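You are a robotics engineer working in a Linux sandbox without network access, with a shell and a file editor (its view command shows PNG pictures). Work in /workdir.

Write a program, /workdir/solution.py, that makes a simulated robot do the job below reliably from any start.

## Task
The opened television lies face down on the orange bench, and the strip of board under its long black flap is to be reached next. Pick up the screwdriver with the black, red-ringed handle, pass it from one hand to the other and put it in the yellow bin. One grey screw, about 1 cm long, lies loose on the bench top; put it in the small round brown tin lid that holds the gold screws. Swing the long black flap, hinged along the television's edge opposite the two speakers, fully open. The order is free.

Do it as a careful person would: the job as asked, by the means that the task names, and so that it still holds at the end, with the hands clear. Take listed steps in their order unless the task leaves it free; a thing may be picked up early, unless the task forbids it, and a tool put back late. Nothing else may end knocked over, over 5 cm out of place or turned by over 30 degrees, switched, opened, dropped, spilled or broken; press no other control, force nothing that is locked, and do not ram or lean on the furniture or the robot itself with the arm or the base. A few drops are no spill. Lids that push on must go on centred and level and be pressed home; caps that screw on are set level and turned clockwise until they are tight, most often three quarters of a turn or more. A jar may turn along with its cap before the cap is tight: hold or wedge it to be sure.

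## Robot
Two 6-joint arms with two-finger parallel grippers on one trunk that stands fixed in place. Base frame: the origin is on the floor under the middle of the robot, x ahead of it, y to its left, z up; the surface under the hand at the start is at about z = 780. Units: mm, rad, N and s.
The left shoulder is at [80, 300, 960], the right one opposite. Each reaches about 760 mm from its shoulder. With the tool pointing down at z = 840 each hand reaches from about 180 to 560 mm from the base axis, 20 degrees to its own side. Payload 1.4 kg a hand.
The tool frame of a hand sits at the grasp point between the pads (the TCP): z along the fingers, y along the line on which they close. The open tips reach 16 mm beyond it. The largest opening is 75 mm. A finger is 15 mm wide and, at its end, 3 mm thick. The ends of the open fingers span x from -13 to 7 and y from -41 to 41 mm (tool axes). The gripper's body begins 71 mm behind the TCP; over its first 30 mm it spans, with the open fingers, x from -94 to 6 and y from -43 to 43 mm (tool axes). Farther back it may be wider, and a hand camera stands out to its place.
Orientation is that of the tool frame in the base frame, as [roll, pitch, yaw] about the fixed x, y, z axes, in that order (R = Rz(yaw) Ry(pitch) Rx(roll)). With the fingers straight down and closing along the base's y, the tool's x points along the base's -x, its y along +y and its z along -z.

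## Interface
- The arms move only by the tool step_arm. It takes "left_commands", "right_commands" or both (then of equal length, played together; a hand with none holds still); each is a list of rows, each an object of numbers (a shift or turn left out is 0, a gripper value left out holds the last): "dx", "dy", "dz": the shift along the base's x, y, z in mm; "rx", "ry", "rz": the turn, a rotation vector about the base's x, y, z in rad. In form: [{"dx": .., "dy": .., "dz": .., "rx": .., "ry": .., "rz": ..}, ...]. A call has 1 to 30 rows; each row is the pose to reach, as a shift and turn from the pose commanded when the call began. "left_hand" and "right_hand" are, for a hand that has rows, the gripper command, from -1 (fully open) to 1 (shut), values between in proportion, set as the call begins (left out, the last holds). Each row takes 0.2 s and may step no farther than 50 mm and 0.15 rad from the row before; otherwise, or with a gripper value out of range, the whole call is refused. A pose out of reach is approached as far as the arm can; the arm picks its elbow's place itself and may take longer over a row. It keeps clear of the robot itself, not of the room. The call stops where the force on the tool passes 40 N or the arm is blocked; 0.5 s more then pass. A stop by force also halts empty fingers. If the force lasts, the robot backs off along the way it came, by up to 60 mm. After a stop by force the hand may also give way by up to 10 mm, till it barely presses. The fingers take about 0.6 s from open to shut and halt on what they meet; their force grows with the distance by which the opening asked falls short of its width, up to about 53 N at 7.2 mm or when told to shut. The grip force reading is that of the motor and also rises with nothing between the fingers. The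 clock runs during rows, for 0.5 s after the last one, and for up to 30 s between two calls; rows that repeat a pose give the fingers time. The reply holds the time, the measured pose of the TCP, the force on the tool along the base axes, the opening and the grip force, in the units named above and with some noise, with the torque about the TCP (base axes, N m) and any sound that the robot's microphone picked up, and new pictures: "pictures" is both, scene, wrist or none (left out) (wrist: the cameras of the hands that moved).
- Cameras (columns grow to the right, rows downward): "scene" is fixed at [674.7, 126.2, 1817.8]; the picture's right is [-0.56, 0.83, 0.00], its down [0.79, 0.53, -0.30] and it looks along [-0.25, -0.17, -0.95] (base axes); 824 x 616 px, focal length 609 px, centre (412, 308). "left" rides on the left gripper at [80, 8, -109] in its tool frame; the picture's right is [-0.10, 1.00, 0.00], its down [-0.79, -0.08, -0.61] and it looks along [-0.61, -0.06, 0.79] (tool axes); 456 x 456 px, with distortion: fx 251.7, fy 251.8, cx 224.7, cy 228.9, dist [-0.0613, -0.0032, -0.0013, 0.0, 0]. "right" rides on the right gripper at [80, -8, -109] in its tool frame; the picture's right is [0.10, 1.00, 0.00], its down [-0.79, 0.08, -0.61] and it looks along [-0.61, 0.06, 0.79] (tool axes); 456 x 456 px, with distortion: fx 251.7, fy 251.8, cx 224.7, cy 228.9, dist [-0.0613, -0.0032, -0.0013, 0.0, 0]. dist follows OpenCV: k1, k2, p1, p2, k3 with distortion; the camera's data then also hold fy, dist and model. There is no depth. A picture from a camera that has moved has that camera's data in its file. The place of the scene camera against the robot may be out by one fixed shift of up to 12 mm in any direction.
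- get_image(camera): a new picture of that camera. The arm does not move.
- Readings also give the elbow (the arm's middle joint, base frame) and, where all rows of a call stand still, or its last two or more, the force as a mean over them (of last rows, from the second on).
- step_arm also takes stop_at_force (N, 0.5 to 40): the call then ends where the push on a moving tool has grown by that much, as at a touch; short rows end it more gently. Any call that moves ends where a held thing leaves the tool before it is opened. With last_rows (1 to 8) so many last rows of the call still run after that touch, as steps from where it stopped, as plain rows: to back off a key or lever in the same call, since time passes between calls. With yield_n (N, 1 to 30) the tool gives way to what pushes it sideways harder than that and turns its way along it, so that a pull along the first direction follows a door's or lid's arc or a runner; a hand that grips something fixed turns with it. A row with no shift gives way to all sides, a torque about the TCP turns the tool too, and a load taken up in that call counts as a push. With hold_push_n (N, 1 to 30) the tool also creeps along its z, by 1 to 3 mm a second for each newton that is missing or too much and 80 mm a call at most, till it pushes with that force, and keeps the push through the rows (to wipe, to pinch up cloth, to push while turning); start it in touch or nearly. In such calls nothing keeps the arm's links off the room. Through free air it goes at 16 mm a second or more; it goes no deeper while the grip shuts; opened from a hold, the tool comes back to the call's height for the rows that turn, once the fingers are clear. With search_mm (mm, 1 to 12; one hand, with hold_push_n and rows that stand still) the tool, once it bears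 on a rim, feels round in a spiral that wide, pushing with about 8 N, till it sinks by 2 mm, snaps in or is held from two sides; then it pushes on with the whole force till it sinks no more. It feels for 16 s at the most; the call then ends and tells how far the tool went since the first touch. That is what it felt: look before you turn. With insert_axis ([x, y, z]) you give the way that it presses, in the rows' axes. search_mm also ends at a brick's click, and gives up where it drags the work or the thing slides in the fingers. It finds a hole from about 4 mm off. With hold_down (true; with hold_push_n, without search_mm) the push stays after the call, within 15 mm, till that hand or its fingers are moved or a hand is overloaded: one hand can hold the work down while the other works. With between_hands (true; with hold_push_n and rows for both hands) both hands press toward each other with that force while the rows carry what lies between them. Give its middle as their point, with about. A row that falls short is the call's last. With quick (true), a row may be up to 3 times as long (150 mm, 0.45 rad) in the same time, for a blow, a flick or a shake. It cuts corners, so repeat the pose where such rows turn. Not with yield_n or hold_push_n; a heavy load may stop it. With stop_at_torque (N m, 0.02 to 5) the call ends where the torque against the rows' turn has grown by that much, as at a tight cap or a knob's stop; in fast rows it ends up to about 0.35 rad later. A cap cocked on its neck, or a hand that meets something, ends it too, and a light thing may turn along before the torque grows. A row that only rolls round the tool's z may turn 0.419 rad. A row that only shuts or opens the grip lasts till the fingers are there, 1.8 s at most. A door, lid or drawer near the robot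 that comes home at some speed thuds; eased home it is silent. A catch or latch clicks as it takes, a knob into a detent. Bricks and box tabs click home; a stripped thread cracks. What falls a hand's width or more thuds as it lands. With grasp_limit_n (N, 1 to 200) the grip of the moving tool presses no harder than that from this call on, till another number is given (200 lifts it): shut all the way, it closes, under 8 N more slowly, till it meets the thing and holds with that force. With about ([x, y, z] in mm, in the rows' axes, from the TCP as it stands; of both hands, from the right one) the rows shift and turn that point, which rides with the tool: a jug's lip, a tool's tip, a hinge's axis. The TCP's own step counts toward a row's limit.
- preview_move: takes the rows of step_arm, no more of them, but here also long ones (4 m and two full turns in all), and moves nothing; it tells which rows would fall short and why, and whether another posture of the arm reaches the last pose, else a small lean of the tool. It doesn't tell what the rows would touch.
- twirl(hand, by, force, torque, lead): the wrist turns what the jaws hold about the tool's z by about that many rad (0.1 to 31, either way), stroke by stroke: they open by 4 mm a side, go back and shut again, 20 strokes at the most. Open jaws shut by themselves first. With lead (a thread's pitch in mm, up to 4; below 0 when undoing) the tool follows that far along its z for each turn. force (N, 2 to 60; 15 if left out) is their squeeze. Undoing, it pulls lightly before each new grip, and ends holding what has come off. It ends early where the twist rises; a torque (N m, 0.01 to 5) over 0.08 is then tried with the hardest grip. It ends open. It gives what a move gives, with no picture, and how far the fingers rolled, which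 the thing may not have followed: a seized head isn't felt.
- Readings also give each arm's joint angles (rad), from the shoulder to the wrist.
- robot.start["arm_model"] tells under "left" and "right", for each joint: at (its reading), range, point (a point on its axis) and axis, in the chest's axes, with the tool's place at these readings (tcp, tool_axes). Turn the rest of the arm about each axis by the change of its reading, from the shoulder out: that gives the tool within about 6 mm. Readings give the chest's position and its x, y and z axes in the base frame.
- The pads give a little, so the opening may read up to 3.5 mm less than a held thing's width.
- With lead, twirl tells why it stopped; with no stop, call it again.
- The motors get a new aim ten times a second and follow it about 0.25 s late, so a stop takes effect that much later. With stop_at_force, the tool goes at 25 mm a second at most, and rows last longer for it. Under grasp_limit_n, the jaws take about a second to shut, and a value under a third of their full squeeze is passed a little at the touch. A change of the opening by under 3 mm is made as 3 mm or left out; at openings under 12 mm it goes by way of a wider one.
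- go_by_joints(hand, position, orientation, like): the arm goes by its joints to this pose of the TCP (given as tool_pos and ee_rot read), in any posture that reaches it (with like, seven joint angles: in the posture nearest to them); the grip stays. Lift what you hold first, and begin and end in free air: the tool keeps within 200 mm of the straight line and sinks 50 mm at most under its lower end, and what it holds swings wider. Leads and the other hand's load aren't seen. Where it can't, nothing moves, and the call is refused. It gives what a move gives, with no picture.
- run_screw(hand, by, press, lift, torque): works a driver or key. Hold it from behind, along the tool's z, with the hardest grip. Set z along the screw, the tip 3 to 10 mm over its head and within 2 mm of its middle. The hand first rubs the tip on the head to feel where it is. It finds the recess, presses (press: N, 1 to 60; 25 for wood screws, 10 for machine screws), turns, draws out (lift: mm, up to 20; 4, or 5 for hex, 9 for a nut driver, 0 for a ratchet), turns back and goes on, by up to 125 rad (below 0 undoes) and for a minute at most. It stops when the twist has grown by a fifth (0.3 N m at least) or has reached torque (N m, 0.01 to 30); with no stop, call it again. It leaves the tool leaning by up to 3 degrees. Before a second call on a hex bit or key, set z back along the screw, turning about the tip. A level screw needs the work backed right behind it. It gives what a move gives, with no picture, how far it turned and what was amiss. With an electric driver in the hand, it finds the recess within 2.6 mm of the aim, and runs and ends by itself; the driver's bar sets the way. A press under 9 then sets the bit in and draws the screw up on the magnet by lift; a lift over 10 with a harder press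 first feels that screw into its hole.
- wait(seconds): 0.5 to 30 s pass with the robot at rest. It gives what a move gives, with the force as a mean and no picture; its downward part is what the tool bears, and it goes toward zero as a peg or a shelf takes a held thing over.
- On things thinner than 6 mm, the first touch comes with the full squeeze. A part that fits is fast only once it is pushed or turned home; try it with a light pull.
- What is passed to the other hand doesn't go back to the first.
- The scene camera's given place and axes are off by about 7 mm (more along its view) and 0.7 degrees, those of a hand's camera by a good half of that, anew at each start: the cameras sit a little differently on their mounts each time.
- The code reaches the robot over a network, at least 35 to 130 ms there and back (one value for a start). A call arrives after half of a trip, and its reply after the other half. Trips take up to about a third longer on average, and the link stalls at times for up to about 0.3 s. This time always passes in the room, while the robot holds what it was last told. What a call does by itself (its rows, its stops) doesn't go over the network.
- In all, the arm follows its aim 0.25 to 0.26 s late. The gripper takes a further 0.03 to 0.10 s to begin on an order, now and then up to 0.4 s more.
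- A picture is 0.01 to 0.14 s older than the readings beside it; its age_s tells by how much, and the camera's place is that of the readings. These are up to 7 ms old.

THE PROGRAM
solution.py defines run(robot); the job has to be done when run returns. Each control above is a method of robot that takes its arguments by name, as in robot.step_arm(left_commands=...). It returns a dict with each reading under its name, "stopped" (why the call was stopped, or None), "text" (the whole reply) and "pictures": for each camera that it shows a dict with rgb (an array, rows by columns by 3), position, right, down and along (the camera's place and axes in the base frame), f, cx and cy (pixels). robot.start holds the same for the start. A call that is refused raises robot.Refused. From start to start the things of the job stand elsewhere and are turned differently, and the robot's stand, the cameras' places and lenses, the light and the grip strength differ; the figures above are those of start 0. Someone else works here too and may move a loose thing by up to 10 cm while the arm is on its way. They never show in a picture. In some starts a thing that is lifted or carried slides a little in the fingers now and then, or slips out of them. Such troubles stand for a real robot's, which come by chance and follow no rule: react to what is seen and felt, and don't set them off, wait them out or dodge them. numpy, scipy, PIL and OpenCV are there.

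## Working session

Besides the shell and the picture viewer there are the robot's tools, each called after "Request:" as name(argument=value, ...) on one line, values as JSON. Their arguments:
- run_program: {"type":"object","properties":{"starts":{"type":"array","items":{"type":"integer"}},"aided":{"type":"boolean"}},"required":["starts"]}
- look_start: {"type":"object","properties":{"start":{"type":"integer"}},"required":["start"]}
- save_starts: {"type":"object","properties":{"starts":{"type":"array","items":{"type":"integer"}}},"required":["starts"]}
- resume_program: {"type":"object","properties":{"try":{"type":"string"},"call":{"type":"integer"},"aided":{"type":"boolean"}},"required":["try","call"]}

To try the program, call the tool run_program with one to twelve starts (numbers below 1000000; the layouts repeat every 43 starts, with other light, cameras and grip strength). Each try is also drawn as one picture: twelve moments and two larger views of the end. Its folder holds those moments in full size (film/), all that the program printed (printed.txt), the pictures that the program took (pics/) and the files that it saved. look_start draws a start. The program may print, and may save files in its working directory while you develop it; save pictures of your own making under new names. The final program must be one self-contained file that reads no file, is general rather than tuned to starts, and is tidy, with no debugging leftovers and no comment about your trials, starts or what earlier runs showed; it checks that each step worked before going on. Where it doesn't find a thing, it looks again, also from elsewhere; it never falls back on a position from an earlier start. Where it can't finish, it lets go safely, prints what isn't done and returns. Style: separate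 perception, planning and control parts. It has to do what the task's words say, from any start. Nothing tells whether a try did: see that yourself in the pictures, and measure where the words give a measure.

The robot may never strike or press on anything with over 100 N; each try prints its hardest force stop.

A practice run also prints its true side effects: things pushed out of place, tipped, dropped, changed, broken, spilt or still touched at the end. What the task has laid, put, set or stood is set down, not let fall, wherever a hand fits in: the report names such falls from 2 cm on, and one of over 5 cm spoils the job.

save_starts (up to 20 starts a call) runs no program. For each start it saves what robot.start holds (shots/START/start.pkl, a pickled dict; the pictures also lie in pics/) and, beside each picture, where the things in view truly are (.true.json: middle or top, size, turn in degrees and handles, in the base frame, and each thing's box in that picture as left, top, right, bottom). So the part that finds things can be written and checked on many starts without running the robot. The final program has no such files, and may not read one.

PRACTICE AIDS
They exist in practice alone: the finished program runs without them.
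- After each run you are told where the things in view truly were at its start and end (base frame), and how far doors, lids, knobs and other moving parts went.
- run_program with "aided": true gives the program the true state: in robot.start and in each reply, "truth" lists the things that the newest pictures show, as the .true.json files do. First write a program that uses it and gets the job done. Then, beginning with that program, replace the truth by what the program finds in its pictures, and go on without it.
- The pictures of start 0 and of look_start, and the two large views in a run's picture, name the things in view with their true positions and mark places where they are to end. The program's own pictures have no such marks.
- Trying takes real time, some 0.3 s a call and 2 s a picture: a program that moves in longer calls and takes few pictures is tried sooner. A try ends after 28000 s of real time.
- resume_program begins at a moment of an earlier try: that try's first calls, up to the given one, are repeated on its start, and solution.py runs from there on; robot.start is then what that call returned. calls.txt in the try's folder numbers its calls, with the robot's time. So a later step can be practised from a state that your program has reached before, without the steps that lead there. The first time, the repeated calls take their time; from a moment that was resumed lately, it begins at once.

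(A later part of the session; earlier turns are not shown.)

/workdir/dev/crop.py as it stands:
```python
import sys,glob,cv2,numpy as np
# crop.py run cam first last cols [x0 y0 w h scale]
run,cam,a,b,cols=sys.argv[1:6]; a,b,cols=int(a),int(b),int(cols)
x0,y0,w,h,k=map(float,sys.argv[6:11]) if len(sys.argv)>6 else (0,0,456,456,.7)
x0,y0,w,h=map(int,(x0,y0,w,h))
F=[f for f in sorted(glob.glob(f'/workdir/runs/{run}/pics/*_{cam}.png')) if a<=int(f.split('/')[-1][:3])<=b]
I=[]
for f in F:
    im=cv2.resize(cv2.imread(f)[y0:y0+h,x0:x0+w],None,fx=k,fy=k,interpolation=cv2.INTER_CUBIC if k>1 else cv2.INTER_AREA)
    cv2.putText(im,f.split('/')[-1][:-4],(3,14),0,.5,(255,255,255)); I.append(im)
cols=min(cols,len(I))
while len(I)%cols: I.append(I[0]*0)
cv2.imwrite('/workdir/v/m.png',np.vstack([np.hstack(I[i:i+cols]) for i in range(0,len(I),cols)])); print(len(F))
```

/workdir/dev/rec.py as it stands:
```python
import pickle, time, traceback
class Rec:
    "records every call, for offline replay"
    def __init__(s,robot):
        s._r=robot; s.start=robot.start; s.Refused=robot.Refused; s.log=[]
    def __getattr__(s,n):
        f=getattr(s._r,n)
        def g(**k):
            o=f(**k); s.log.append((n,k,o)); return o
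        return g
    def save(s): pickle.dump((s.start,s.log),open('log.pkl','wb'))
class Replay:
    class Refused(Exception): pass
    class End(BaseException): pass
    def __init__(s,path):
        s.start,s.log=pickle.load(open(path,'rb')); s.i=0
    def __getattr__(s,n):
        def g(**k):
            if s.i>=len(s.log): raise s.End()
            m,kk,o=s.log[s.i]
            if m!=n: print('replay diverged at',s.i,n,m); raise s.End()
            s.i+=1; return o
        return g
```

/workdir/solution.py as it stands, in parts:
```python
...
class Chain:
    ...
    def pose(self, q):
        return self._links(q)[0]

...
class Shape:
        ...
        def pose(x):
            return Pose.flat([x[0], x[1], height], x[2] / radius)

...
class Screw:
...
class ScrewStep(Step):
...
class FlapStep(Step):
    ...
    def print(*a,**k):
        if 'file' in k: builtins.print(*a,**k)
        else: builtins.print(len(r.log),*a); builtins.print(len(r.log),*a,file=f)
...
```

Request:
run_program(starts=[49,51,52,53,54,55])

```text
start 49: the program ran to its end; ended at 1429 s after 696 calls; force stops 2, the hardest at 40 N; side effects: spare screw on the floor; picture: runs/023_start49/film.png
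truly, at the start (base frame, mm): black cross-head screwdriver middle [437.0, 36.0, 807.0], turned -150.0 degrees; salvage bin middle [450.0, -320.0, 817.0], turned 0.0 degrees; tin lid middle [561.0, -331.0, 784.0], turned -14.0 degrees; source board cover middle [638.0, 261.0, 808.0], turned to -0.0 degrees (shut 0.0, open 130.0); speaker lead plug middle [396.0, 285.0, 808.0], turned 170.0 degrees; key lead middle [388.0, 296.0, 802.0]; key lead plug middle [434.0, 289.0, 808.0], turned 169.0 degrees; left speaker lead middle [364.0, 312.0, 806.0]; backlight lead plug middle [455.0, 291.0, 808.0], turned 170.0 degrees; tape over the leads middle [445.0, 320.0, 800.0], its own corners [[410.0, 304.0, 799.0], [484.0, 320.0, 799.0], [481.0, 336.0, 799.0], [406.0, 320.0, 799.0]], 100% lying open; board screw middle [387.0, 238.0, 804.0], turned -85.0 degrees; right speaker lead middle [377.0, 232.0, 803.0]; tape on the bracket middle [350.0, 242.0, 801.0], its own corners [[338.0, 281.0, 801.0], [345.0, 201.0, 801.0], [363.0, 203.0, 801.0], [355.0, 283.0, 801.0]], 100% lying open; left speaker middle [327.0, 354.0, 813.0], turned -85.0 degrees; television bezel middle [483.0, 252.0, 789.0], turned -85.0 degrees; key and sensor board middle [319.0, 236.0, 795.0], turned -85.0 degrees
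truly, at the end (base frame, mm): black cross-head screwdriver middle [452.0, -329.0, 790.0], turned -89.0 degrees; salvage bin middle [450.0, -320.0, 817.0], turned 0.0 degrees; tin lid middle [561.0, -331.0, 784.0], turned -14.0 degrees; source board cover middle [674.0, 265.0, 813.0], turned to 130.0 degrees (shut 0.0, open 130.0); left speaker middle [333.0, 357.0, 813.0], turned -85.0 degrees; backlight lead middle [415.0, 419.0, 801.0]; tape on the backlight lead middle [426.0, 453.0, 799.0], its own corners [[394.0, 434.0, 799.0], [463.0, 455.0, 799.0], [458.0, 471.0, 799.0], [389.0, 450.0, 799.0]], 100% lying open; left speaker lead middle [369.0, 315.0, 806.0]; key lead middle [393.0, 299.0, 802.0]; speaker lead plug middle [401.0, 288.0, 808.0], turned 170.0 degrees; tape over the leads middle [451.0, 323.0, 800.0], its own corners [[415.0, 306.0, 799.0], [490.0, 322.0, 799.0], [486.0, 339.0, 799.0], [412.0, 323.0, 799.0]], 100% lying open; key lead plug middle [439.0, 291.0, 808.0], turned 169.0 degrees; tape on the bracket middle [355.0, 245.0, 801.0], its own corners [[343.0, 284.0, 801.0], [350.0, 204.0, 801.0], [368.0, 206.0, 801.0], [361.0, 286.0, 801.0]], 100% lying open; key and sensor board middle [324.0, 239.0, 795.0], turned -85.0 degrees; backlight lead plug middle [460.0, 293.0, 809.0], turned 169.0 degrees; right speaker lead middle [380.0, 235.0, 803.0]
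truly, parts that move: source board cover turns from 0 (shut) to 130 (open) degrees: -0 at the start, -0 to 130 on the way, 130 at the end
71 DROP ['right', 'screw', '2', '0.5'] [ 450.2 -211.1  841. ]
73 Halted: the held thing left the tool
113 Trouble: the screw is not where it was seen
173 Trouble: the fingers shut beside the screw
233 Trouble: the fingers shut beside the screw
268 Trouble: the right hand has no clear way to [419. -30. 786.]
325 Trouble: the fingers shut beside the screw
385 Trouble: the fingers shut beside the screw
443 Halted: stopped in row 1 (right hand): the force on the tool passed its limit at 40 N (the readings are from after the stop); the commanded pose is now the measured one
445 Trouble: the fingers shut beside the screw
504 Trouble: the fingers shut beside the screw
561 Trouble: the fingers shut beside the screw
600 DROP ['right', 'sd', '2', '0.35'] [444.3 -89.4 908.7]
602 Halted: the held thing left the tool
691 Halted: stopped in row 2 (left hand): the force on the tool passed its limit at 40 N (the readings are from after the stop); the commanded pose is now the measured one
696 Not done: the grey screw is not in the tin lid.

start 51: the program ran to its end; ended at 438 s after 275 calls; force stops 0; side effects: none; picture: runs/023_start51/film.png
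truly, at the start (base frame, mm): black cross-head screwdriver middle [437.0, -14.0, 807.0], turned -150.0 degrees; salvage bin middle [448.0, -408.0, 817.0], turned 21.0 degrees; spare screw middle [396.0, -166.0, 784.0], turned -113.0 degrees; tin lid middle [433.0, -243.0, 784.0], turned 77.0 degrees; source board cover middle [638.0, 211.0, 808.0], turned to -0.0 degrees (shut 0.0, open 130.0); left speaker lead middle [364.0, 262.0, 806.0]; key lead middle [388.0, 246.0, 802.0]; speaker lead plug middle [396.0, 235.0, 808.0], turned 170.0 degrees; left speaker middle [327.0, 304.0, 813.0], turned -85.0 degrees; tape over the leads middle [445.0, 270.0, 800.0], its own corners [[410.0, 254.0, 799.0], [484.0, 270.0, 799.0], [481.0, 286.0, 799.0], [406.0, 270.0, 799.0]], 100% lying open; key lead plug middle [434.0, 239.0, 808.0], turned 169.0 degrees; backlight lead middle [409.0, 367.0, 801.0]; spare screw middle [424.0, -251.0, 786.0], turned 151.0 degrees; backlight lead plug middle [455.0, 241.0, 808.0], turned 170.0 degrees; spare screw middle [439.0, -255.0, 786.0], turned 172.0 degrees; spare screw middle [432.0, -232.0, 786.0], turned -149.0 degrees
truly, at the end (base frame, mm): black cross-head screwdriver middle [493.0, -476.0, 790.0], turned 111.0 degrees; salvage bin middle [494.0, -473.0, 817.0], turned 22.0 degrees; spare screw middle [430.0, -243.0, 788.0], turned -124.0 degrees; tin lid middle [433.0, -243.0, 784.0], turned 77.0 degrees; source board cover middle [670.0, 214.0, 813.0], turned to 130.0 degrees (shut 0.0, open 130.0); left speaker middle [329.0, 304.0, 813.0], turned -85.0 degrees; tape on the backlight lead middle [422.0, 401.0, 799.0], its own corners [[390.0, 382.0, 799.0], [459.0, 403.0, 799.0], [454.0, 419.0, 799.0], [385.0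, 398.0, 799.0]], 100% lying open; backlight lead middle [412.0, 367.0, 801.0]; left speaker lead middle [365.0, 262.0, 806.0]; key lead middle [390.0, 247.0, 802.0]; speaker lead plug middle [398.0, 236.0, 808.0], turned 170.0 degrees; tape over the leads middle [447.0, 271.0, 800.0], its own corners [[412.0, 254.0, 799.0], [486.0, 270.0, 799.0], [483.0, 287.0, 799.0], [408.0, 271.0, 799.0]], 100% lying open; spare screw middle [421.0, -250.0, 786.0], turned 143.0 degrees; spare screw middle [439.0, -258.0, 786.0], turned 171.0 degrees; key lead plug middle [436.0, 239.0, 808.0], turned 169.0 degrees; tape on the bracket middle [352.0, 193.0, 801.0], its own corners [[339.0, 232.0, 801.0], [347.0, 152.0, 801.0], [365.0, 154.0, 801.0], [357.0, 234.0, 801.0]], 100% lying open
truly, parts that move: source board cover turns from 0 (shut) to 130 (open) degrees: -0 at the start, -0 to 130 on the way, 130 at the end
59 DROP ['right', 'screw', '1', '1.0'] [ 409.4 -170.   802. ]
61 Halted: the held thing left the tool
159 DROP ['left', 'sd', '2', '1.0'] [495.8   7.4 839.9]
161 Halted: the held thing left the tool
275 Done.

start 52: the program ran to its end; ended at 458 s after 258 calls; force stops 0; side effects: screwdriver was dropped, not set down; black cross-head screwdriver was let fall 11 cm into its place; picture: runs/023_start52/film.png
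truly, at the start (base frame, mm): black cross-head screwdriver middle [487.0, 86.0, 807.0], turned -150.0 degrees; salvage bin middle [454.0, -296.0, 817.0], turned 0.0 degrees; tin lid middle [582.0, -147.0, 784.0], turned -90.0 degrees; source board cover middle [688.0, 311.0, 808.0], turned to -0.0 degrees (shut 0.0, open 130.0); tape on the bracket middle [400.0, 292.0, 801.0], its own corners [[388.0, 331.0, 801.0], [395.0, 251.0, 801.0], [413.0, 253.0, 801.0], [405.0, 333.0, 801.0]], 100% lying open; right speaker lead middle [427.0, 282.0, 803.0]; board screw middle [437.0, 288.0, 804.0], turned -85.0 degrees; speaker lead plug middle [446.0, 335.0, 808.0], turned 170.0 degrees; key and sensor board middle [369.0, 286.0, 795.0], turned -85.0 degrees; left speaker lead middle [414.0, 362.0, 806.0]; key lead middle [438.0, 346.0, 802.0]; key lead plug middle [484.0, 339.0, 808.0], turned 169.0 degrees; left speaker middle [377.0, 404.0, 813.0], turned -85.0 degrees; board screw middle [445.0, 203.0, 804.0], turned -85.0 degrees; backlight lead plug middle [505.0, 341.0, 808.0], turned 170.0 degrees; main board middle [511.0, 253.0, 812.0], turned 170.0 degrees
truly, at the end (base frame, mm): black cross-head screwdriver middle [505.0, -294.0, 791.0], turned -90.0 degrees; salvage bin middle [455.0, -296.0, 817.0], turned -1.0 degrees; tin lid middle [582.0, -147.0, 784.0], turned -90.0 degrees; source board cover middle [722.0, 315.0, 813.0], turned to 130.0 degrees (shut 0.0, open 130.0); left speaker middle [380.0, 405.0, 813.0], turned -85.0 degrees; left speaker lead middle [416.0, 363.0, 806.0]; backlight lead middle [463.0, 468.0, 801.0]; key lead middle [441.0, 348.0, 802.0]; tape on the backlight lead middle [473.0, 501.0, 799.0], its own corners [[442.0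, 483.0, 799.0], [510.0, 504.0, 799.0], [505.0, 520.0, 799.0], [436.0, 499.0, 799.0]], 100% lying open; key and sensor board middle [371.0, 288.0, 795.0], turned -85.0 degrees; speaker lead plug middle [449.0, 336.0, 808.0], turned 169.0 degrees; tape on the bracket middle [403.0, 294.0, 801.0], its own corners [[390.0, 333.0, 801.0], [398.0, 253.0, 801.0], [416.0, 254.0, 801.0], [408.0, 334.0, 801.0]], 100% lying open; right speaker lead middle [429.0, 284.0, 803.0]; key lead plug middle [487.0, 340.0, 808.0], turned 168.0 degrees; tape over the leads middle [498.0, 372.0, 800.0], its own corners [[463.0, 355.0, 799.0], [537.0, 371.0, 799.0], [534.0, 387.0, 799.0], [459.0, 371.0, 799.0]], 100% lying open; backlight lead plug middle [508.0, 342.0, 808.0], turned 169.0 degrees
truly, parts that move: source board cover turns from 0 (shut) to 130 (open) degrees: -0 at the start, -0 to 130 on the way, 130 at the end
58 DROP ['right', 'screw', '1', '1.0'] [ 491.  -159.4  805. ]
60 Halted: the held thing left the tool
155 DROP ['left', 'sd', '3', '0.9'] [556.7  91.2 840.7]
157 Halted: the held thing left the tool
197 DROP ['right', 'sd', '2', '1.0'] [ 462.5 -292.4  912.5]
199 Halted: the held thing left the tool
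258 Done.

start 53: the program did not end by itself; ended at 576 s after 301 calls; force stops 0; side effects: none; picture: runs/023_start53/film.png
truly, at the start (base frame, mm): black cross-head screwdriver middle [437.0, 86.0, 807.0], turned -150.0 degrees; salvage bin middle [459.0, -364.0, 817.0], turned -4.0 degrees; spare screw middle [366.0, -76.0, 784.0], turned -145.0 degrees; tin lid middle [567.0, -151.0, 784.0], turned 169.0 degrees; source board cover middle [638.0, 311.0, 808.0], turned to -0.0 degrees (shut 0.0, open 130.0); board screw middle [387.0, 288.0, 804.0], turned -85.0 degrees; speaker lead plug middle [396.0, 335.0, 808.0], turned 170.0 degrees; right speaker lead middle [377.0, 282.0, 803.0]; key lead plug middle [434.0, 339.0, 808.0], turned 169.0 degrees; key lead middle [388.0, 346.0, 802.0]; tape on the bracket middle [350.0, 292.0, 801.0], its own corners [[338.0, 331.0, 801.0], [345.0, 251.0, 801.0], [363.0, 253.0, 801.0], [355.0, 333.0, 801.0]], 100% lying open; backlight lead plug middle [455.0, 341.0, 808.0], turned 170.0 degrees; left speaker lead middle [364.0, 362.0, 806.0]; main board middle [461.0, 253.0, 812.0], turned 170.0 degrees; tape over the leads middle [445.0, 370.0, 800.0], its own corners [[410.0, 354.0, 799.0], [484.0, 370.0, 799.0], [481.0, 386.0, 799.0], [406.0, 370.0, 799.0]], 100% lying open; key and sensor board middle [319.0, 286.0, 795.0], turned -85.0 degrees
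truly, at the end (base frame, mm): black cross-head screwdriver middle [437.0, 86.0, 807.0], turned -150.0 degrees; salvage bin middle [459.0, -364.0, 817.0], turned -4.0 degrees; tin lid middle [567.0, -151.0, 784.0], turned 169.0 degrees; source board cover middle [638.0, 311.0, 808.0], turned to -0.0 degrees (shut 0.0, open 130.0); left speaker middle [327.0, 404.0, 813.0], turned -85.0 degrees; spare screw middle [575.0, -160.0, 786.0], turned -117.0 degrees; spare screw middle [556.0, -153.0, 786.0], turned -57.0 degrees; left speaker lead middle [364.0, 362.0, 806.0]; spare screw middle [579.0, -145.0, 786.0], turned -96.0 degrees; bare display panel middle [814.0, -306.0, 787.0], turned -83.0 degrees; backlight lead middle [409.0, 467.0, 801.0]; tape on the backlight lead middle [420.0, 500.0, 799.0], its own corners [[388.0, 481.0, 799.0], [456.0, 503.0, 799.0], [451.0, 519.0, 799.0], [383.0, 497.0, 799.0]], 100% lying open; key lead middle [388.0, 346.0, 802.0]; tape on the bracket middle [350.0, 292.0, 801.0], its own corners [[338.0, 331.0, 801.0], [345.0, 251.0, 801.0], [363.0, 253.0, 801.0], [355.0, 333.0, 801.0]], 100% lying open; key and sensor board middle [319.0, 286.0, 795.0], turned -85.0 degrees; key lead plug middle [434.0, 339.0, 808.0], turned 169.0 degrees
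truly, parts that move: source board cover turns from 0 (shut) to 130 (open) degrees: -0 at the start, -0 to -0 on the way, -0 at the end
67 Trouble: the fingers shut beside the screw
99 Trouble: the bin has been moved
131 Trouble: the screw is not where it was seen
184 Trouble: the fingers shut beside the screw
216 Trouble: the bin has been moved
273 Trouble: the fingers shut beside the screw

start 54: the program ran to its end; ended at 537 s after 262 calls; force stops 0; side effects: black cross-head screwdriver was let fall 5 cm into its place; picture: runs/023_start54/film.png
truly, at the start (base frame, mm): black cross-head screwdriver middle [487.0, 86.0, 807.0], turned -150.0 degrees; salvage bin middle [474.0, -310.0, 817.0], turned 154.0 degrees; spare screw middle [417.0, -76.0, 784.0], turned 178.0 degrees; tin lid middle [554.0, -142.0, 784.0], turned -5.0 degrees; source board cover middle [688.0, 311.0, 808.0], turned to -0.0 degrees (shut 0.0, open 130.0); tape on the bracket middle [400.0, 292.0, 801.0], its own corners [[388.0, 331.0, 801.0], [395.0, 251.0, 801.0], [413.0, 253.0, 801.0], [405.0, 333.0, 801.0]], 100% lying open; right speaker lead middle [427.0, 282.0, 803.0]; board screw middle [437.0, 288.0, 804.0], turned -85.0 degrees; speaker lead plug middle [446.0, 335.0, 808.0], turned 170.0 degrees; key and sensor board middle [369.0, 286.0, 795.0], turned -85.0 degrees; left speaker lead middle [414.0, 362.0, 806.0]; key lead middle [438.0, 346.0, 802.0]; key lead plug middle [484.0, 339.0, 808.0], turned 169.0 degrees; left speaker middle [377.0, 404.0, 813.0], turned -85.0 degrees; main board middle [511.0, 253.0, 812.0], turned 170.0 degrees; backlight lead plug middle [505.0, 341.0, 808.0], turned 170.0 degrees
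truly, at the end (base frame, mm): black cross-head screwdriver middle [507.0, 123.0, 807.0], turned 145.0 degrees; salvage bin middle [474.0, -310.0, 817.0], turned 154.0 degrees; tin lid middle [554.0, -142.0, 784.0], turned -5.0 degrees; source board cover middle [720.0, 315.0, 813.0], turned to 130.0 degrees (shut 0.0, open 130.0); left speaker middle [378.0, 404.0, 813.0], turned -85.0 degrees; left speaker lead middle [414.0, 362.0, 806.0]; backlight lead middle [460.0, 467.0, 801.0]; key lead middle [438.0, 347.0, 802.0]; tape on the backlight lead middle [470.0, 500.0, 799.0], its own corners [[439.0, 481.0, 799.0], [507.0, 503.0, 799.0], [502.0, 519.0, 799.0], [434.0, 498.0, 799.0]], 100% lying open; key and sensor board middle [369.0, 286.0, 795.0], turned -85.0 degrees; tape on the bracket middle [401.0, 292.0, 801.0], its own corners [[388.0, 331.0, 801.0], [396.0, 252.0, 801.0], [414.0, 253.0, 801.0], [406.0, 333.0, 801.0]], 100% lying open; right speaker lead middle [427.0, 283.0, 803.0]; key lead plug middle [485.0, 339.0, 808.0], turned 169.0 degrees; tape over the leads middle [496.0, 371.0, 800.0], its own corners [[461.0, 354.0, 799.0], [535.0, 370.0, 799.0], [532.0, 387.0, 799.0], [457.0, 370.0, 799.0]], 100% lying open; television bezel middle [534.0, 303.0, 789.0], turned -85.0 degrees; main board middle [511.0, 254.0, 812.0], turned 170.0 degrees
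truly, parts that move: source board cover turns from 0 (shut) to 130 (open) degrees: -0 at the start, -0 to 130 on the way, 130 at the end
70 DROP ['right', 'screw', '2', '0.5'] [485.  -94.5 804.1]
72 Halted: the held thing left the tool
178 DROP ['right', 'sd', '1', '0.3'] [499.4 109.8 864.9]
180 Halted: the held thing left the tool
186 Trouble: the right hand has no clear way to [494. 139. 807.]
190 Trouble: the right hand has no clear way to [494. 139. 807.]
194 Trouble: the right hand has no clear way to [494. 139. 807.]
198 Trouble: the right hand has no clear way to [495. 139. 807.]
202 Trouble: the right hand has no clear way to [495. 139. 807.]
206 Trouble: the right hand has no clear way to [495. 139. 807.]
210 Trouble: the right hand has no clear way to [495. 139. 807.]
262 Not done: the screwdriver is not in the yellow bin.

start 55: the program ran to its end; ended at 575 s after 340 calls; force stops 1, the hardest at 40 N; side effects: none; picture: runs/023_start55/film.png
truly, at the start (base frame, mm): black cross-head screwdriver middle [387.0, 36.0, 807.0], turned -150.0 degrees; salvage bin middle [458.0, -436.0, 817.0], turned -162.0 degrees; spare screw middle [457.0, -116.0, 784.0], turned 174.0 degrees; tin lid middle [376.0, -191.0, 784.0], turned 11.0 degrees; source board cover middle [588.0, 261.0, 808.0], turned to -0.0 degrees (shut 0.0, open 130.0); backlight lead plug middle [405.0, 291.0, 808.0], turned 170.0 degrees; key lead plug middle [384.0, 289.0, 808.0], turned 169.0 degrees; tape over the leads middle [395.0, 320.0, 800.0], its own corners [[360.0, 304.0, 799.0], [434.0, 320.0, 799.0], [431.0, 336.0, 799.0], [356.0, 320.0, 799.0]], 100% lying open; speaker lead plug middle [346.0, 285.0, 808.0], turned 170.0 degrees;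 key lead middle [338.0, 296.0, 802.0]; board screw middle [456.0, 255.0, 805.0], turned -85.0 degrees; left speaker lead middle [314.0, 312.0, 806.0]; opened television middle [440.0, 253.0, 801.0], turned -85.0 degrees; board screw middle [337.0, 238.0, 804.0], turned -85.0 degrees; television bezel middle [433.0, 252.0, 789.0], turned -85.0 degrees; right speaker lead middle [327.0, 232.0, 803.0]
truly, at the end (base frame, mm): black cross-head screwdriver middle [463.0, -438.0, 790.0], turned 108.0 degrees; salvage bin middle [458.0, -436.0, 817.0], turned -162.0 degrees; tin lid middle [363.0, -178.0, 784.0], turned 10.0 degrees; source board cover middle [620.0, 265.0, 813.0], turned to 130.0 degrees (shut 0.0, open 130.0); left speaker middle [278.0, 354.0, 813.0], turned -85.0 degrees; backlight lead middle [360.0, 417.0, 801.0]; tape on the backlight lead middle [371.0, 450.0, 799.0], its own corners [[339.0, 432.0, 799.0], [407.0, 453.0, 799.0], [402.0, 469.0, 799.0], [334.0, 448.0, 799.0]], 100% lying open; left speaker lead middle [314.0, 312.0, 806.0]; key lead middle [339.0, 297.0, 802.0]; tape over the leads middle [396.0, 321.0, 800.0], its own corners [[361.0, 304.0, 799.0], [435.0, 320.0, 799.0], [432.0, 337.0, 799.0], [357.0, 321.0, 799.0]], 100% lying open; tape on the bracket middle [301.0, 243.0, 801.0], its own corners [[288.0, 282.0, 801.0], [296.0, 202.0, 801.0], [314.0, 203.0, 801.0], [306.0, 283.0, 801.0]], 100% lying open; key and sensor board middle [270.0, 237.0, 795.0], turned -85.0 degrees; right speaker lead middle [327.0, 233.0, 803.0]; television bezel middle [434.0, 253.0, 789.0], turned -85.0 degrees; opened television middle [441.0, 253.0, 801.0], turned -85.0 degrees; main board middle [411.0, 204.0, 812.0], turned 169.0 degrees
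truly, parts that move: source board cover turns from 0 (shut) to 130 (open) degrees: -0 at the start, -0 to 130 on the way, 130 at the end
67 DROP ['right', 'screw', '1', '1.0'] [ 455.4 -121.   798.4]
69 Halted: the held thing left the tool
129 Halted: stopped in row 1 (right hand): the force on the tool passed its limit at 40 N (the readings are from after the stop); the commanded pose is now the measured one
131 Trouble: the fingers shut beside the screw
242 DROP ['right', 'sd', '2', '0.6'] [ 432.1 -254.1  911.3]
244 Halted: the held thing left the tool
340 Done.
```

```bash
cd /workdir; ls runs/023_start53; tail -5 runs/023_start53/printed.txt; tail -3 runs/023_start53/calls.txt; cut -c1-190 runs/023_start53/notes.txt | head -60; free -m
```

```text
calls.txt
film
film.png
notes.txt
pics
printed.txt
solution.py
99 Trouble: the bin has been moved
131 Trouble: the screw is not where it was seen
184 Trouble: the fingers shut beside the screw
216 Trouble: the bin has been moved
273 Trouble: the fingers shut beside the screw
299 574.0 s step_arm
300 574.2 s get_image
301 575.6 s get_image
0 scenario [['right', 'screw', '2', '0.3'], ['right', 'sd', '2', '0.25']]
24 layout [650.1 327.6 804. ] [ 464.9 -355.4  780. ] [ 570.5 -141.3  781. ] [ 0.1  0.3 -0.3  0.7  3.  -2.8] [ 1.6  0.1 -0.3 -1.9  0.1 -3.3]
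41 specks [427.  24. 787.] s0.035 v3 b1.00 0.038; [370. -68. 785.] s0.027 v3 b1.00 0.029; [649. -71. 785.] s0.015 v6 b0.80 0.013; [ 604. -382.  783.] s0.027 v2 b1.00 0.010;
50 specks [ 655. -517.  786.] s0.053 v2 b1.00 0.035; [371. -68. 785.] s0.027 v3 b1.00 0.029; [647. -70. 788.] s0.021 v9 b0.67 0.013; [ 613. -499.  783.] s0.023 v2 b1.00 0.008;
50 grasp [ 653.6 -516.5  785.9] [ 0.6 -0.2 -0.8] -176.73971608233455 14.203086774502577
55 aim [ 655.2 -516.7  841.6] [ 659.7 -521.6  785. ] 0.104
57 aim [ 658.8 -522.   809.8] [ 658.9 -524.   785. ] 0.073
64     held back [ 1.3  1.6  0.6  1.1 -0.   0.1]
64 in tool [ 2.2  1.3 20.4] lowest 783.5780941700192
66 opening 0.0
67 Trouble: the fingers shut beside the screw
87 specks [372. -68. 787.] s0.020 v5 b1.00 0.022; [474.  32. 786.] s0.017 v4 b1.00 0.019; [414.  20. 789.] s0.012 v5 b1.00 0.012; [431.  32. 782.] s0.037 v6 b1.00 0.010;
96 specks [372. -68. 787.] s0.020 v5 b1.00 0.022; [474.  32. 786.] s0.017 v4 b1.00 0.019; [370.  18. 788.] s0.012 v5 b1.00 0.013; [431.  32. 782.] s0.036 v6 b1.00 0.010;
96 grasp [371.6 -67.5 780. ] [ 0.  0. -1.] -143.27933657123054 27.516212616309197
99 Trouble: the bin has been moved
116 specks [ 582. -528.  784.] s0.069 v2 b1.00 0.039; [426.  25. 789.] s0.045 v2 b1.00 0.025; [372. -68. 787.] s0.029 v3 b1.00 0.016; [ 385. -269.  781.] s0.035 v3 b1.00 0.004;
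126 specks [ 609. -376.  785.] s0.039 v3 b1.00 0.043; [426.  26. 789.] s0.044 v2 b1.00 0.025; [ 584. -532.  782.] s0.067 v3 b1.00 0.018; [372. -68. 787.] s0.031 v3 b1.00 0.017;
126 grasp [ 609.  -376.1  783.2] [ 0.5 -0.1 -0.9] 172.11308273716614 15.929148163043614
131 aim [ 607.6 -371.4  836.3] [ 601.1 -379.   785. ] 0.009
131 Trouble: the screw is not where it was seen
150 specks [ 575. -525.  790.] s0.088 v2 b1.00 0.032; [370. -68. 786.] s0.025 v3 b1.00 0.014; [647. -70. 787.] s0.016 v5 b0.69 0.010; [ 701. -462.  788.] s0.010 v3 b0.71 0.007;
159 specks [ 574. -524.  791.] s0.088 v2 b1.00 0.014; [370. -67. 786.] s0.024 v3 b1.00 0.013; [646. -69. 788.] s0.020 v8 b0.66 0.011; [376. -44. 782.] s0.019 v3 b1.00 0.005;
159 grasp [ 574.7 -524.1  783.2] [ 0.5 -0.1 -0.9] 171.4687397251028 23.35678142736762
164 aim [ 574.9 -523.9  835.9] [ 578.1 -531.   785. ] 0.107
166 aim [ 578.3 -531.2  805.3] [ 577.7 -534.6  785. ] 0.153
173     held back [1.5 0.2 0.6 0.8 0.  0.1]
173 in tool [ 0.4  0.1 15.7] lowest 781.6758457417059
182     held back [0.  0.1 0.  0.  0.1 0.1 0. ]
183 opening 0.0
184 Trouble: the fingers shut beside the screw
203 specks [430.  30. 783.] s0.040 v6 b1.00 0.024; [478.  32. 787.] s0.018 v4 b1.00 0.020; [416.  20. 790.] s0.026 v5 b1.00 0.016; [647. -68. 787.] s0.019 v4 b0.68 0.012;
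213 specks [478.  32. 787.] s0.018 v4 b1.00 0.020; [416.  20. 790.] s0.026 v5 b1.00 0.016; [430.  32. 782.] s0.040 v6 b1.00 0.011; [504.  26. 788.] s0.104 v1 b0.56 0.007;
213 grasp [477.5  28.4 787.3] [ 0.2  0.7 -0.7] -65.5924294358034 -0.4031196406595135
216 Trouble: the bin has been moved
233 specks [426.  26. 789.] s0.030 v2 b1.00 0.017; [682. -53. 785.] s0.011 v4 b0.90 0.012; [ 582. -524.  790.] s0.077 v1 b1.00 0.009; [648. -68. 786.] s0.019 v4 b0.61 0.009;
243 specks [ 589. -337.  785.] s0.026 v3 b1.00 0.029; [ 606. -377.  784.] s0.041 v3 b1.00 0.019; [426.  26. 789.] s0.030 v2 b1.00 0.017; [ 588. -533.  782.] s0.067 v2 b1.00 0.011;
243 grasp [ 590.1 -337.   782.2] [ 0.3 -0.  -0.9] 176.00345445725804 16.025883621591532
248 aim [ 594.4 -341.1  829.8] [ 585.3 -330.4  785. ] 0.01
250 aim [ 586.8 -330.8  805.4] [ 582.1 -330.   785. ] 0.009
262     held back [ 0.1  0.1  0.8  0.3  0.4  2.4  0.5  1.6 -0.   0.1  0. ]
262 in tool [-1.4 -0.  10.1] lowest 776.6290906123747
271     held back [-0.   0.1  0.  -0.   0.  -0.   0.1]
272 opening 0.0
273 Trouble: the fingers shut beside the screw
292 specks [371. -66. 785.] s0.025 v3 b1.00 0.014; [ 709. -470.  785.] s0.011 v3 b0.83 0.010; [650. -68. 786.] s0.014 v5 b0.72 0.010; [ 575. -524.  791.] s0.086 v2 b1.00 0.007;
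               total        used        free      shared  buff/cache   available
Mem:            3984         333        3472          13         405        3651
Swap:              0           0           0
```

```bash
cd /workdir; dmesg 2>/dev/null | tail -3; for d in runs/01[89]* runs/02*; do f=$(ls $d/notes.txt $d/*/notes.txt 2>/dev/null | head -1); [ -n "$f" ] && echo "$(basename $d) $(grep -m1 -B1 ' grasp ' $f | head -1 | cut -c1-95)"; done | sed 's/_start/_/; s/specks//; s/b1.00//g' | tr -s ' '; ls runs/01[589]*/ | grep -c log.pkl
```

```text
020_12 40 [ 454. -121. 784.] s0.202 v6 0.188; [ 331. -210. 783.] s0.014 v3 0.008;
020_17 50 [ 363. -104. 787.] s0.034 v3 0.037; [353. -21. 785.] s0.018 v2 0.012; [4
020_23 49 [455. -16. 787.] s0.060 v3 0.066; [456. -80. 779.] s0.038 v3 0.004; [ 436
020_27 42 [479. -88. 786.] s0.229 v4 0.252; [ 420. -206. 783.] s0.014 v3 0.008; [3
020_45 41 [ 466. -110. 785.] s0.198 v6 0.218; [422. -33. 785.] s0.019 v3 0.021; [ 
020_47 42 [444. -95. 785.] s0.211 v5 0.232; [346. -64. 782.] s0.014 v3 0.004; [ 648
020_56 40 [ 510. -128. 785.] s0.223 v6 0.246; [ 376. -206. 785.] s0.009 v3 0.010;
020_57 49 [393. -85. 786.] s0.045 v3 0.049; [ 394. -127. 780.] s0.033 v4 0.003; [ 
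021_45 40 [ 468. -110. 785.] s0.194 v6 0.214; [ 630. -354. 789.] s0.010 v3 b0.89 0.009;
021_56 40 [ 511. -128. 785.] s0.226 v6 0.249; [ 376. -206. 785.] s0.012 v3 0.013;
021_58 40 [ 432. -314. 786.] s0.228 v5 0.251; [ 374. -254. 785.] s0.013 v3 0.014;
021_61 49 [ 424. -132. 787.] s0.055 v6 0.061; [ 637. -199. 788.] s0.024 v6 b0.64 0.013;
021_62 41 [461. -38. 785.] s0.172 v6 0.190; [ 416. -410. 779.] s0.044 v3 0.004; [ 
021_63 40 [ 556. -138. 785.] s0.175 v7 0.192; [ 381. -158. 782.] s0.014 v3 0.004;
021_65 49 [ 402. -151. 787.] s0.042 v5 0.046; [ 369. -212. 783.] s0.011 v3 0.007;
021_71 50 [ 401. -118. 788.] s0.055 v4 0.061; [ 579. -447. 784.] s0.051 v3 0.047;
022_46 42 [ 425. -268. 786.] s0.132 v5 0.146; [ 631. -135. 788.] s0.017 v4 b0.59 0.007;
022_49 54 [ 446. -212. 785.] s0.213 v3 0.234; [ 626. -136. 786.] s0.024 v7 b0.78 0.020;
022_50 41 [ 421. -204. 787.] s0.073 v5 0.080; [ 373. -318. 783.] s0.021 v2 0.007;
022_51 41 [ 407. -170. 787.] s0.078 v3 0.086; [ 372. -234. 783.] s0.018 v3 0.011;
022_62 42 [461. -38. 785.] s0.182 v6 0.200; [ 412. -373. 783.] s0.024 v2 0.009; [ 
022_71 51 [ 401. -119. 789.] s0.047 v4 0.044; [ 580. -450. 781.] s0.047 v3 0.005;
023_49 52 [ 448. -211. 785.] s0.206 v3 0.226; [416. -32. 785.] s0.022 v3 0.024; [ 
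023_51 41 [ 409. -170. 785.] s0.074 v4 0.082; [ 372. -234. 782.] s0.016 v3 0.004;
023_52 41 [ 491. -158. 786.] s0.212 v4 0.234; [ 486. -158. 792.] s0.151 v3 0.015;
023_53 50 [ 655. -517. 786.] s0.053 v2 0.035; [371. -68. 785.] s0.027 v3 0.029; [6
023_54 51 [412. -61. 785.] s0.025 v3 0.027; [687. -63. 790.] s0.021 v8 b0.68 0.007; [ 705
023_55 41 [ 456. -121. 784.] s0.211 v6 0.197; [ 374. -222. 783.] s0.057 v4 0.034;
16
```

```bash
cd /workdir; ls runs/023_start53/pics/*.png | sed -n 12,30p | xargs -n1 basename | tr '\n' ' '; python3 dev/crop.py 023_start53 right 33 62 4 0 0 456 330 1
```

```text
028_right.png 031_scene.png 034_right.png 036_right.png 039_right.png 041_right.png 044_right.png 046_right.png 049_right.png 051_right.png 052_scene.png 054_right.png 057_right.png 060_right.png 062_right.png 063_scene.png 067_scene.png 069_right.png 071_right.png 12
```

View /workdir/v/m.png

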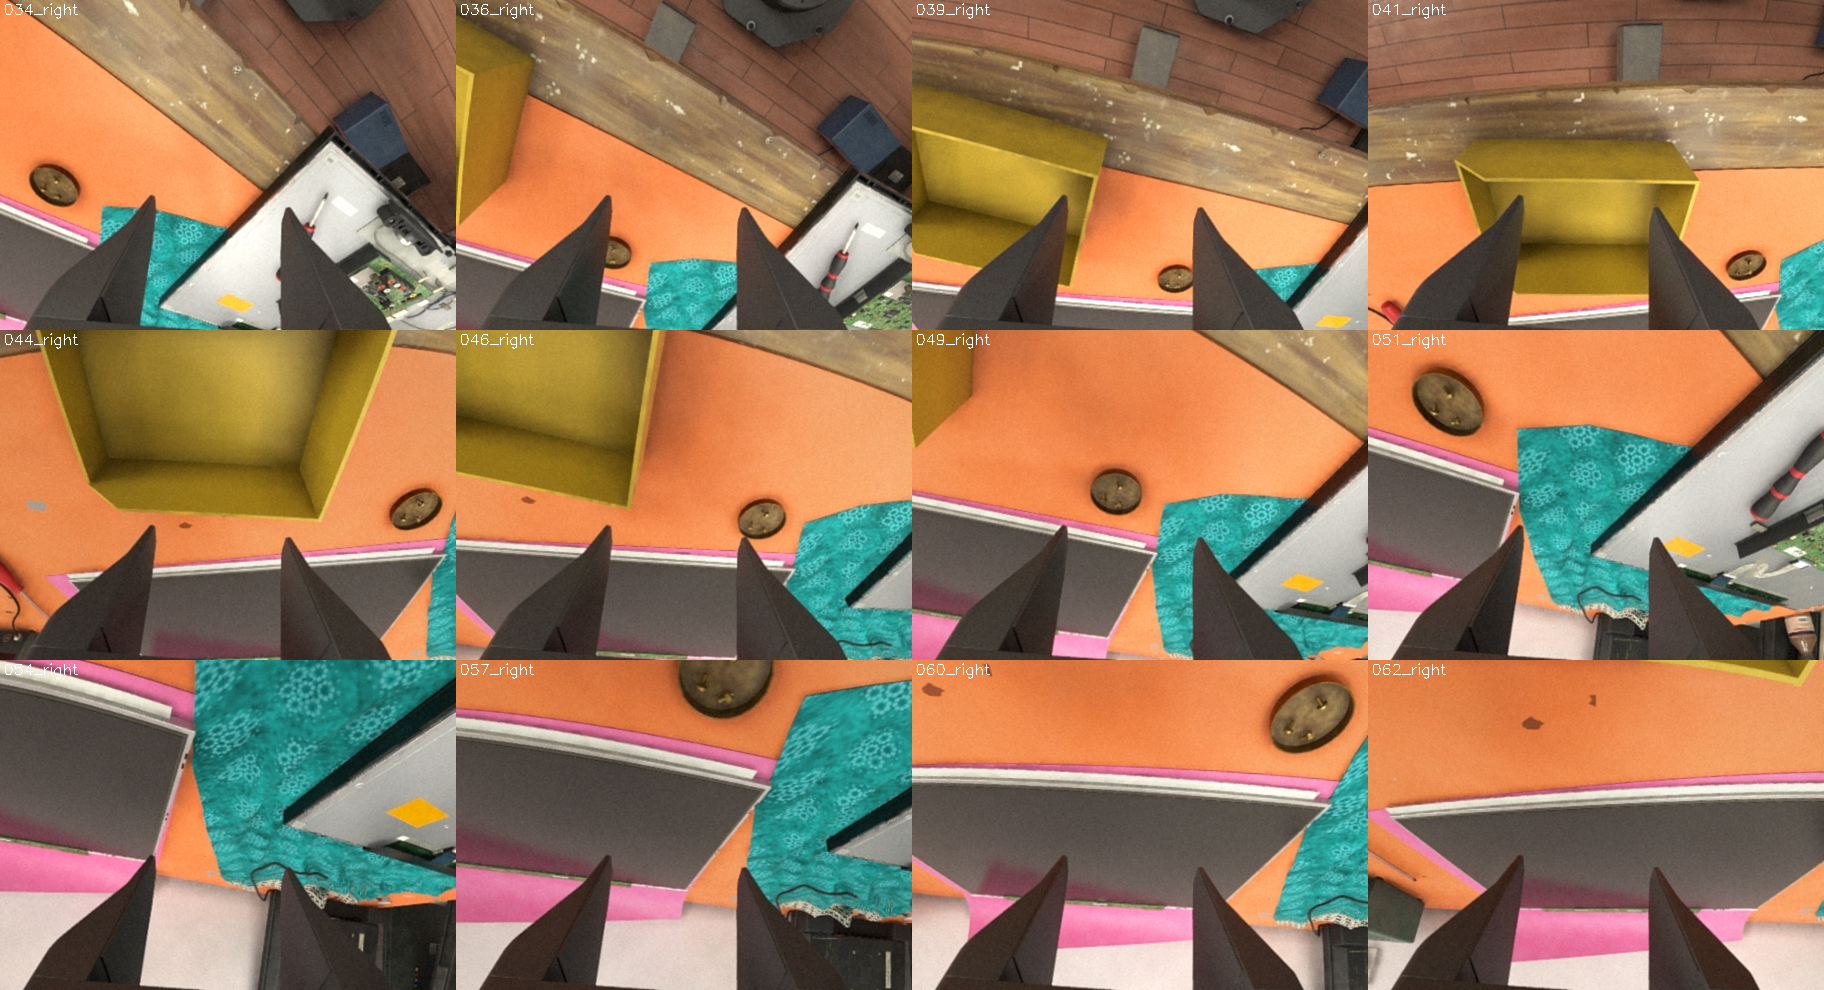

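```bash
cd /workdir; mkdir -p dev/sp; cat > dev/d34.py <<'EOF'
"replays runs and keeps each search (views, layout) with what came of it"
import sys,pickle,types,builtins; sys.path.insert(0,'/workdir/dev')
from rec import Replay
import numpy as np
for run in sys.argv[1:]:
    src=open(f'/workdir/runs/{run}/solution.py').read().split("\nimport sys")[0]
    m=types.ModuleType('old'); sys.modules['old']=m; exec(src,m.__dict__); m.note=lambda *a:None; m.print=lambda *a,**k:None
    r=Replay(f'/workdir/runs/{run}/log.pkl'); last={}; sp=m.Screw.specks.__func__
    def specks(cls,views,area,*a,**k): last.update(views=list(views),area=area); return sp(cls,views,area,*a,**k)
    m.Screw.specks=classmethod(specks)
    def pick(s,speck):
        V=[dict(pic=dict(rgb=v.rgb,position=v.pose.p,right=v.pose.R[:,0],down=v.pose.R[:,1],along=v.pose.R[:,2],f=v.focal[0],fy=v.focal[1],cx=v.centre[0],cy=v.centre[1],dist=v.distortion),free=v.free) for v in last['views']]
        L=s.layout; pickle.dump(dict(views=V,front=last['area'].x0,flap=(L.flap.p,L.flap.R),bin=(L.bin.p,L.bin.R),lid=L.lid,place=speck.place),open(f'/workdir/dev/sp/{run}.pkl','wb'))
        print(run,len(V),speck.place.round(),flush=True); raise r.End()
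    m.ScrewStep.pick=pick
    try: m.run(r)
    except r.End: pass
EOF
ls runs/0{18,19,20,21,22,23}*/log.pkl runs/01[89]*/*/log.pkl 2>/dev/null | wc -l; R=$(ls runs/0{18,19,20,21,22,23}*/log.pkl 2>/dev/null | cut -d/ -f2); echo $R | tr ' ' '\n' | xargs -P2 -n4 python3 dev/d34.py 2>&1 | tail -50 | tr '\n' ';'
```

```text
39
018_start0 8 [442. -66. 786.];018_start7 12 [ 422. -204.  788.];018_start1 12 [ 436. -230.  789.];018_start9 8 [ 493. -156.  786.];019_start0 8 [443. -66. 786.];018_start21 8 [523. -52. 786.];018_start26 8 [ 436. -109.  785.];019_start10 12 [371. -68. 787.];020_start12 8 [ 454. -121.  784.];019_start11 12 [414. -64. 788.];019_start16 8 [ 548. -108.  785.];020_start17 12 [ 363. -104.  787.];019_start24 8 [ 360. -103.  786.];020_start23 12 [455. -16. 787.];019_start5 8 [ 395. -132.  786.];020_start27 8 [479. -88. 786.];020_start45 8 [ 466. -110.  785.];021_start45 8 [ 468. -110.  785.];020_start47 8 [444. -95. 785.];021_start56 8 [ 511. -128.  785.];020_start56 8 [ 510. -128.  785.];021_start58 8 [ 432. -314.  786.];020_start57 12 [393. -85. 786.];021_start61 12 [ 424. -132.  787.];021_start62 8 [461. -38. 785.];022_start46 8 [ 425. -268.  786.];021_start63 8 [ 556. -138.  785.];022_start49 12 [ 446. -212.  785.];021_start65 12 [ 402. -151.  787.];022_start50 8 [ 421. -204.  787.];022_start51 8 [ 407. -170.  787.];021_start71 12 [ 401. -118.  788.];022_start62 8 [461. -38. 785.];023_start52 8 [ 491. -158.  786.];022_start71 12 [ 401. -119.  789.];023_start54 12 [412. -61. 785.];023_start55 8 [ 456. -121.  784.];023_start49 12 [ 448. -211.  785.];023_start51 8 [ 409. -170.  785.];
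```

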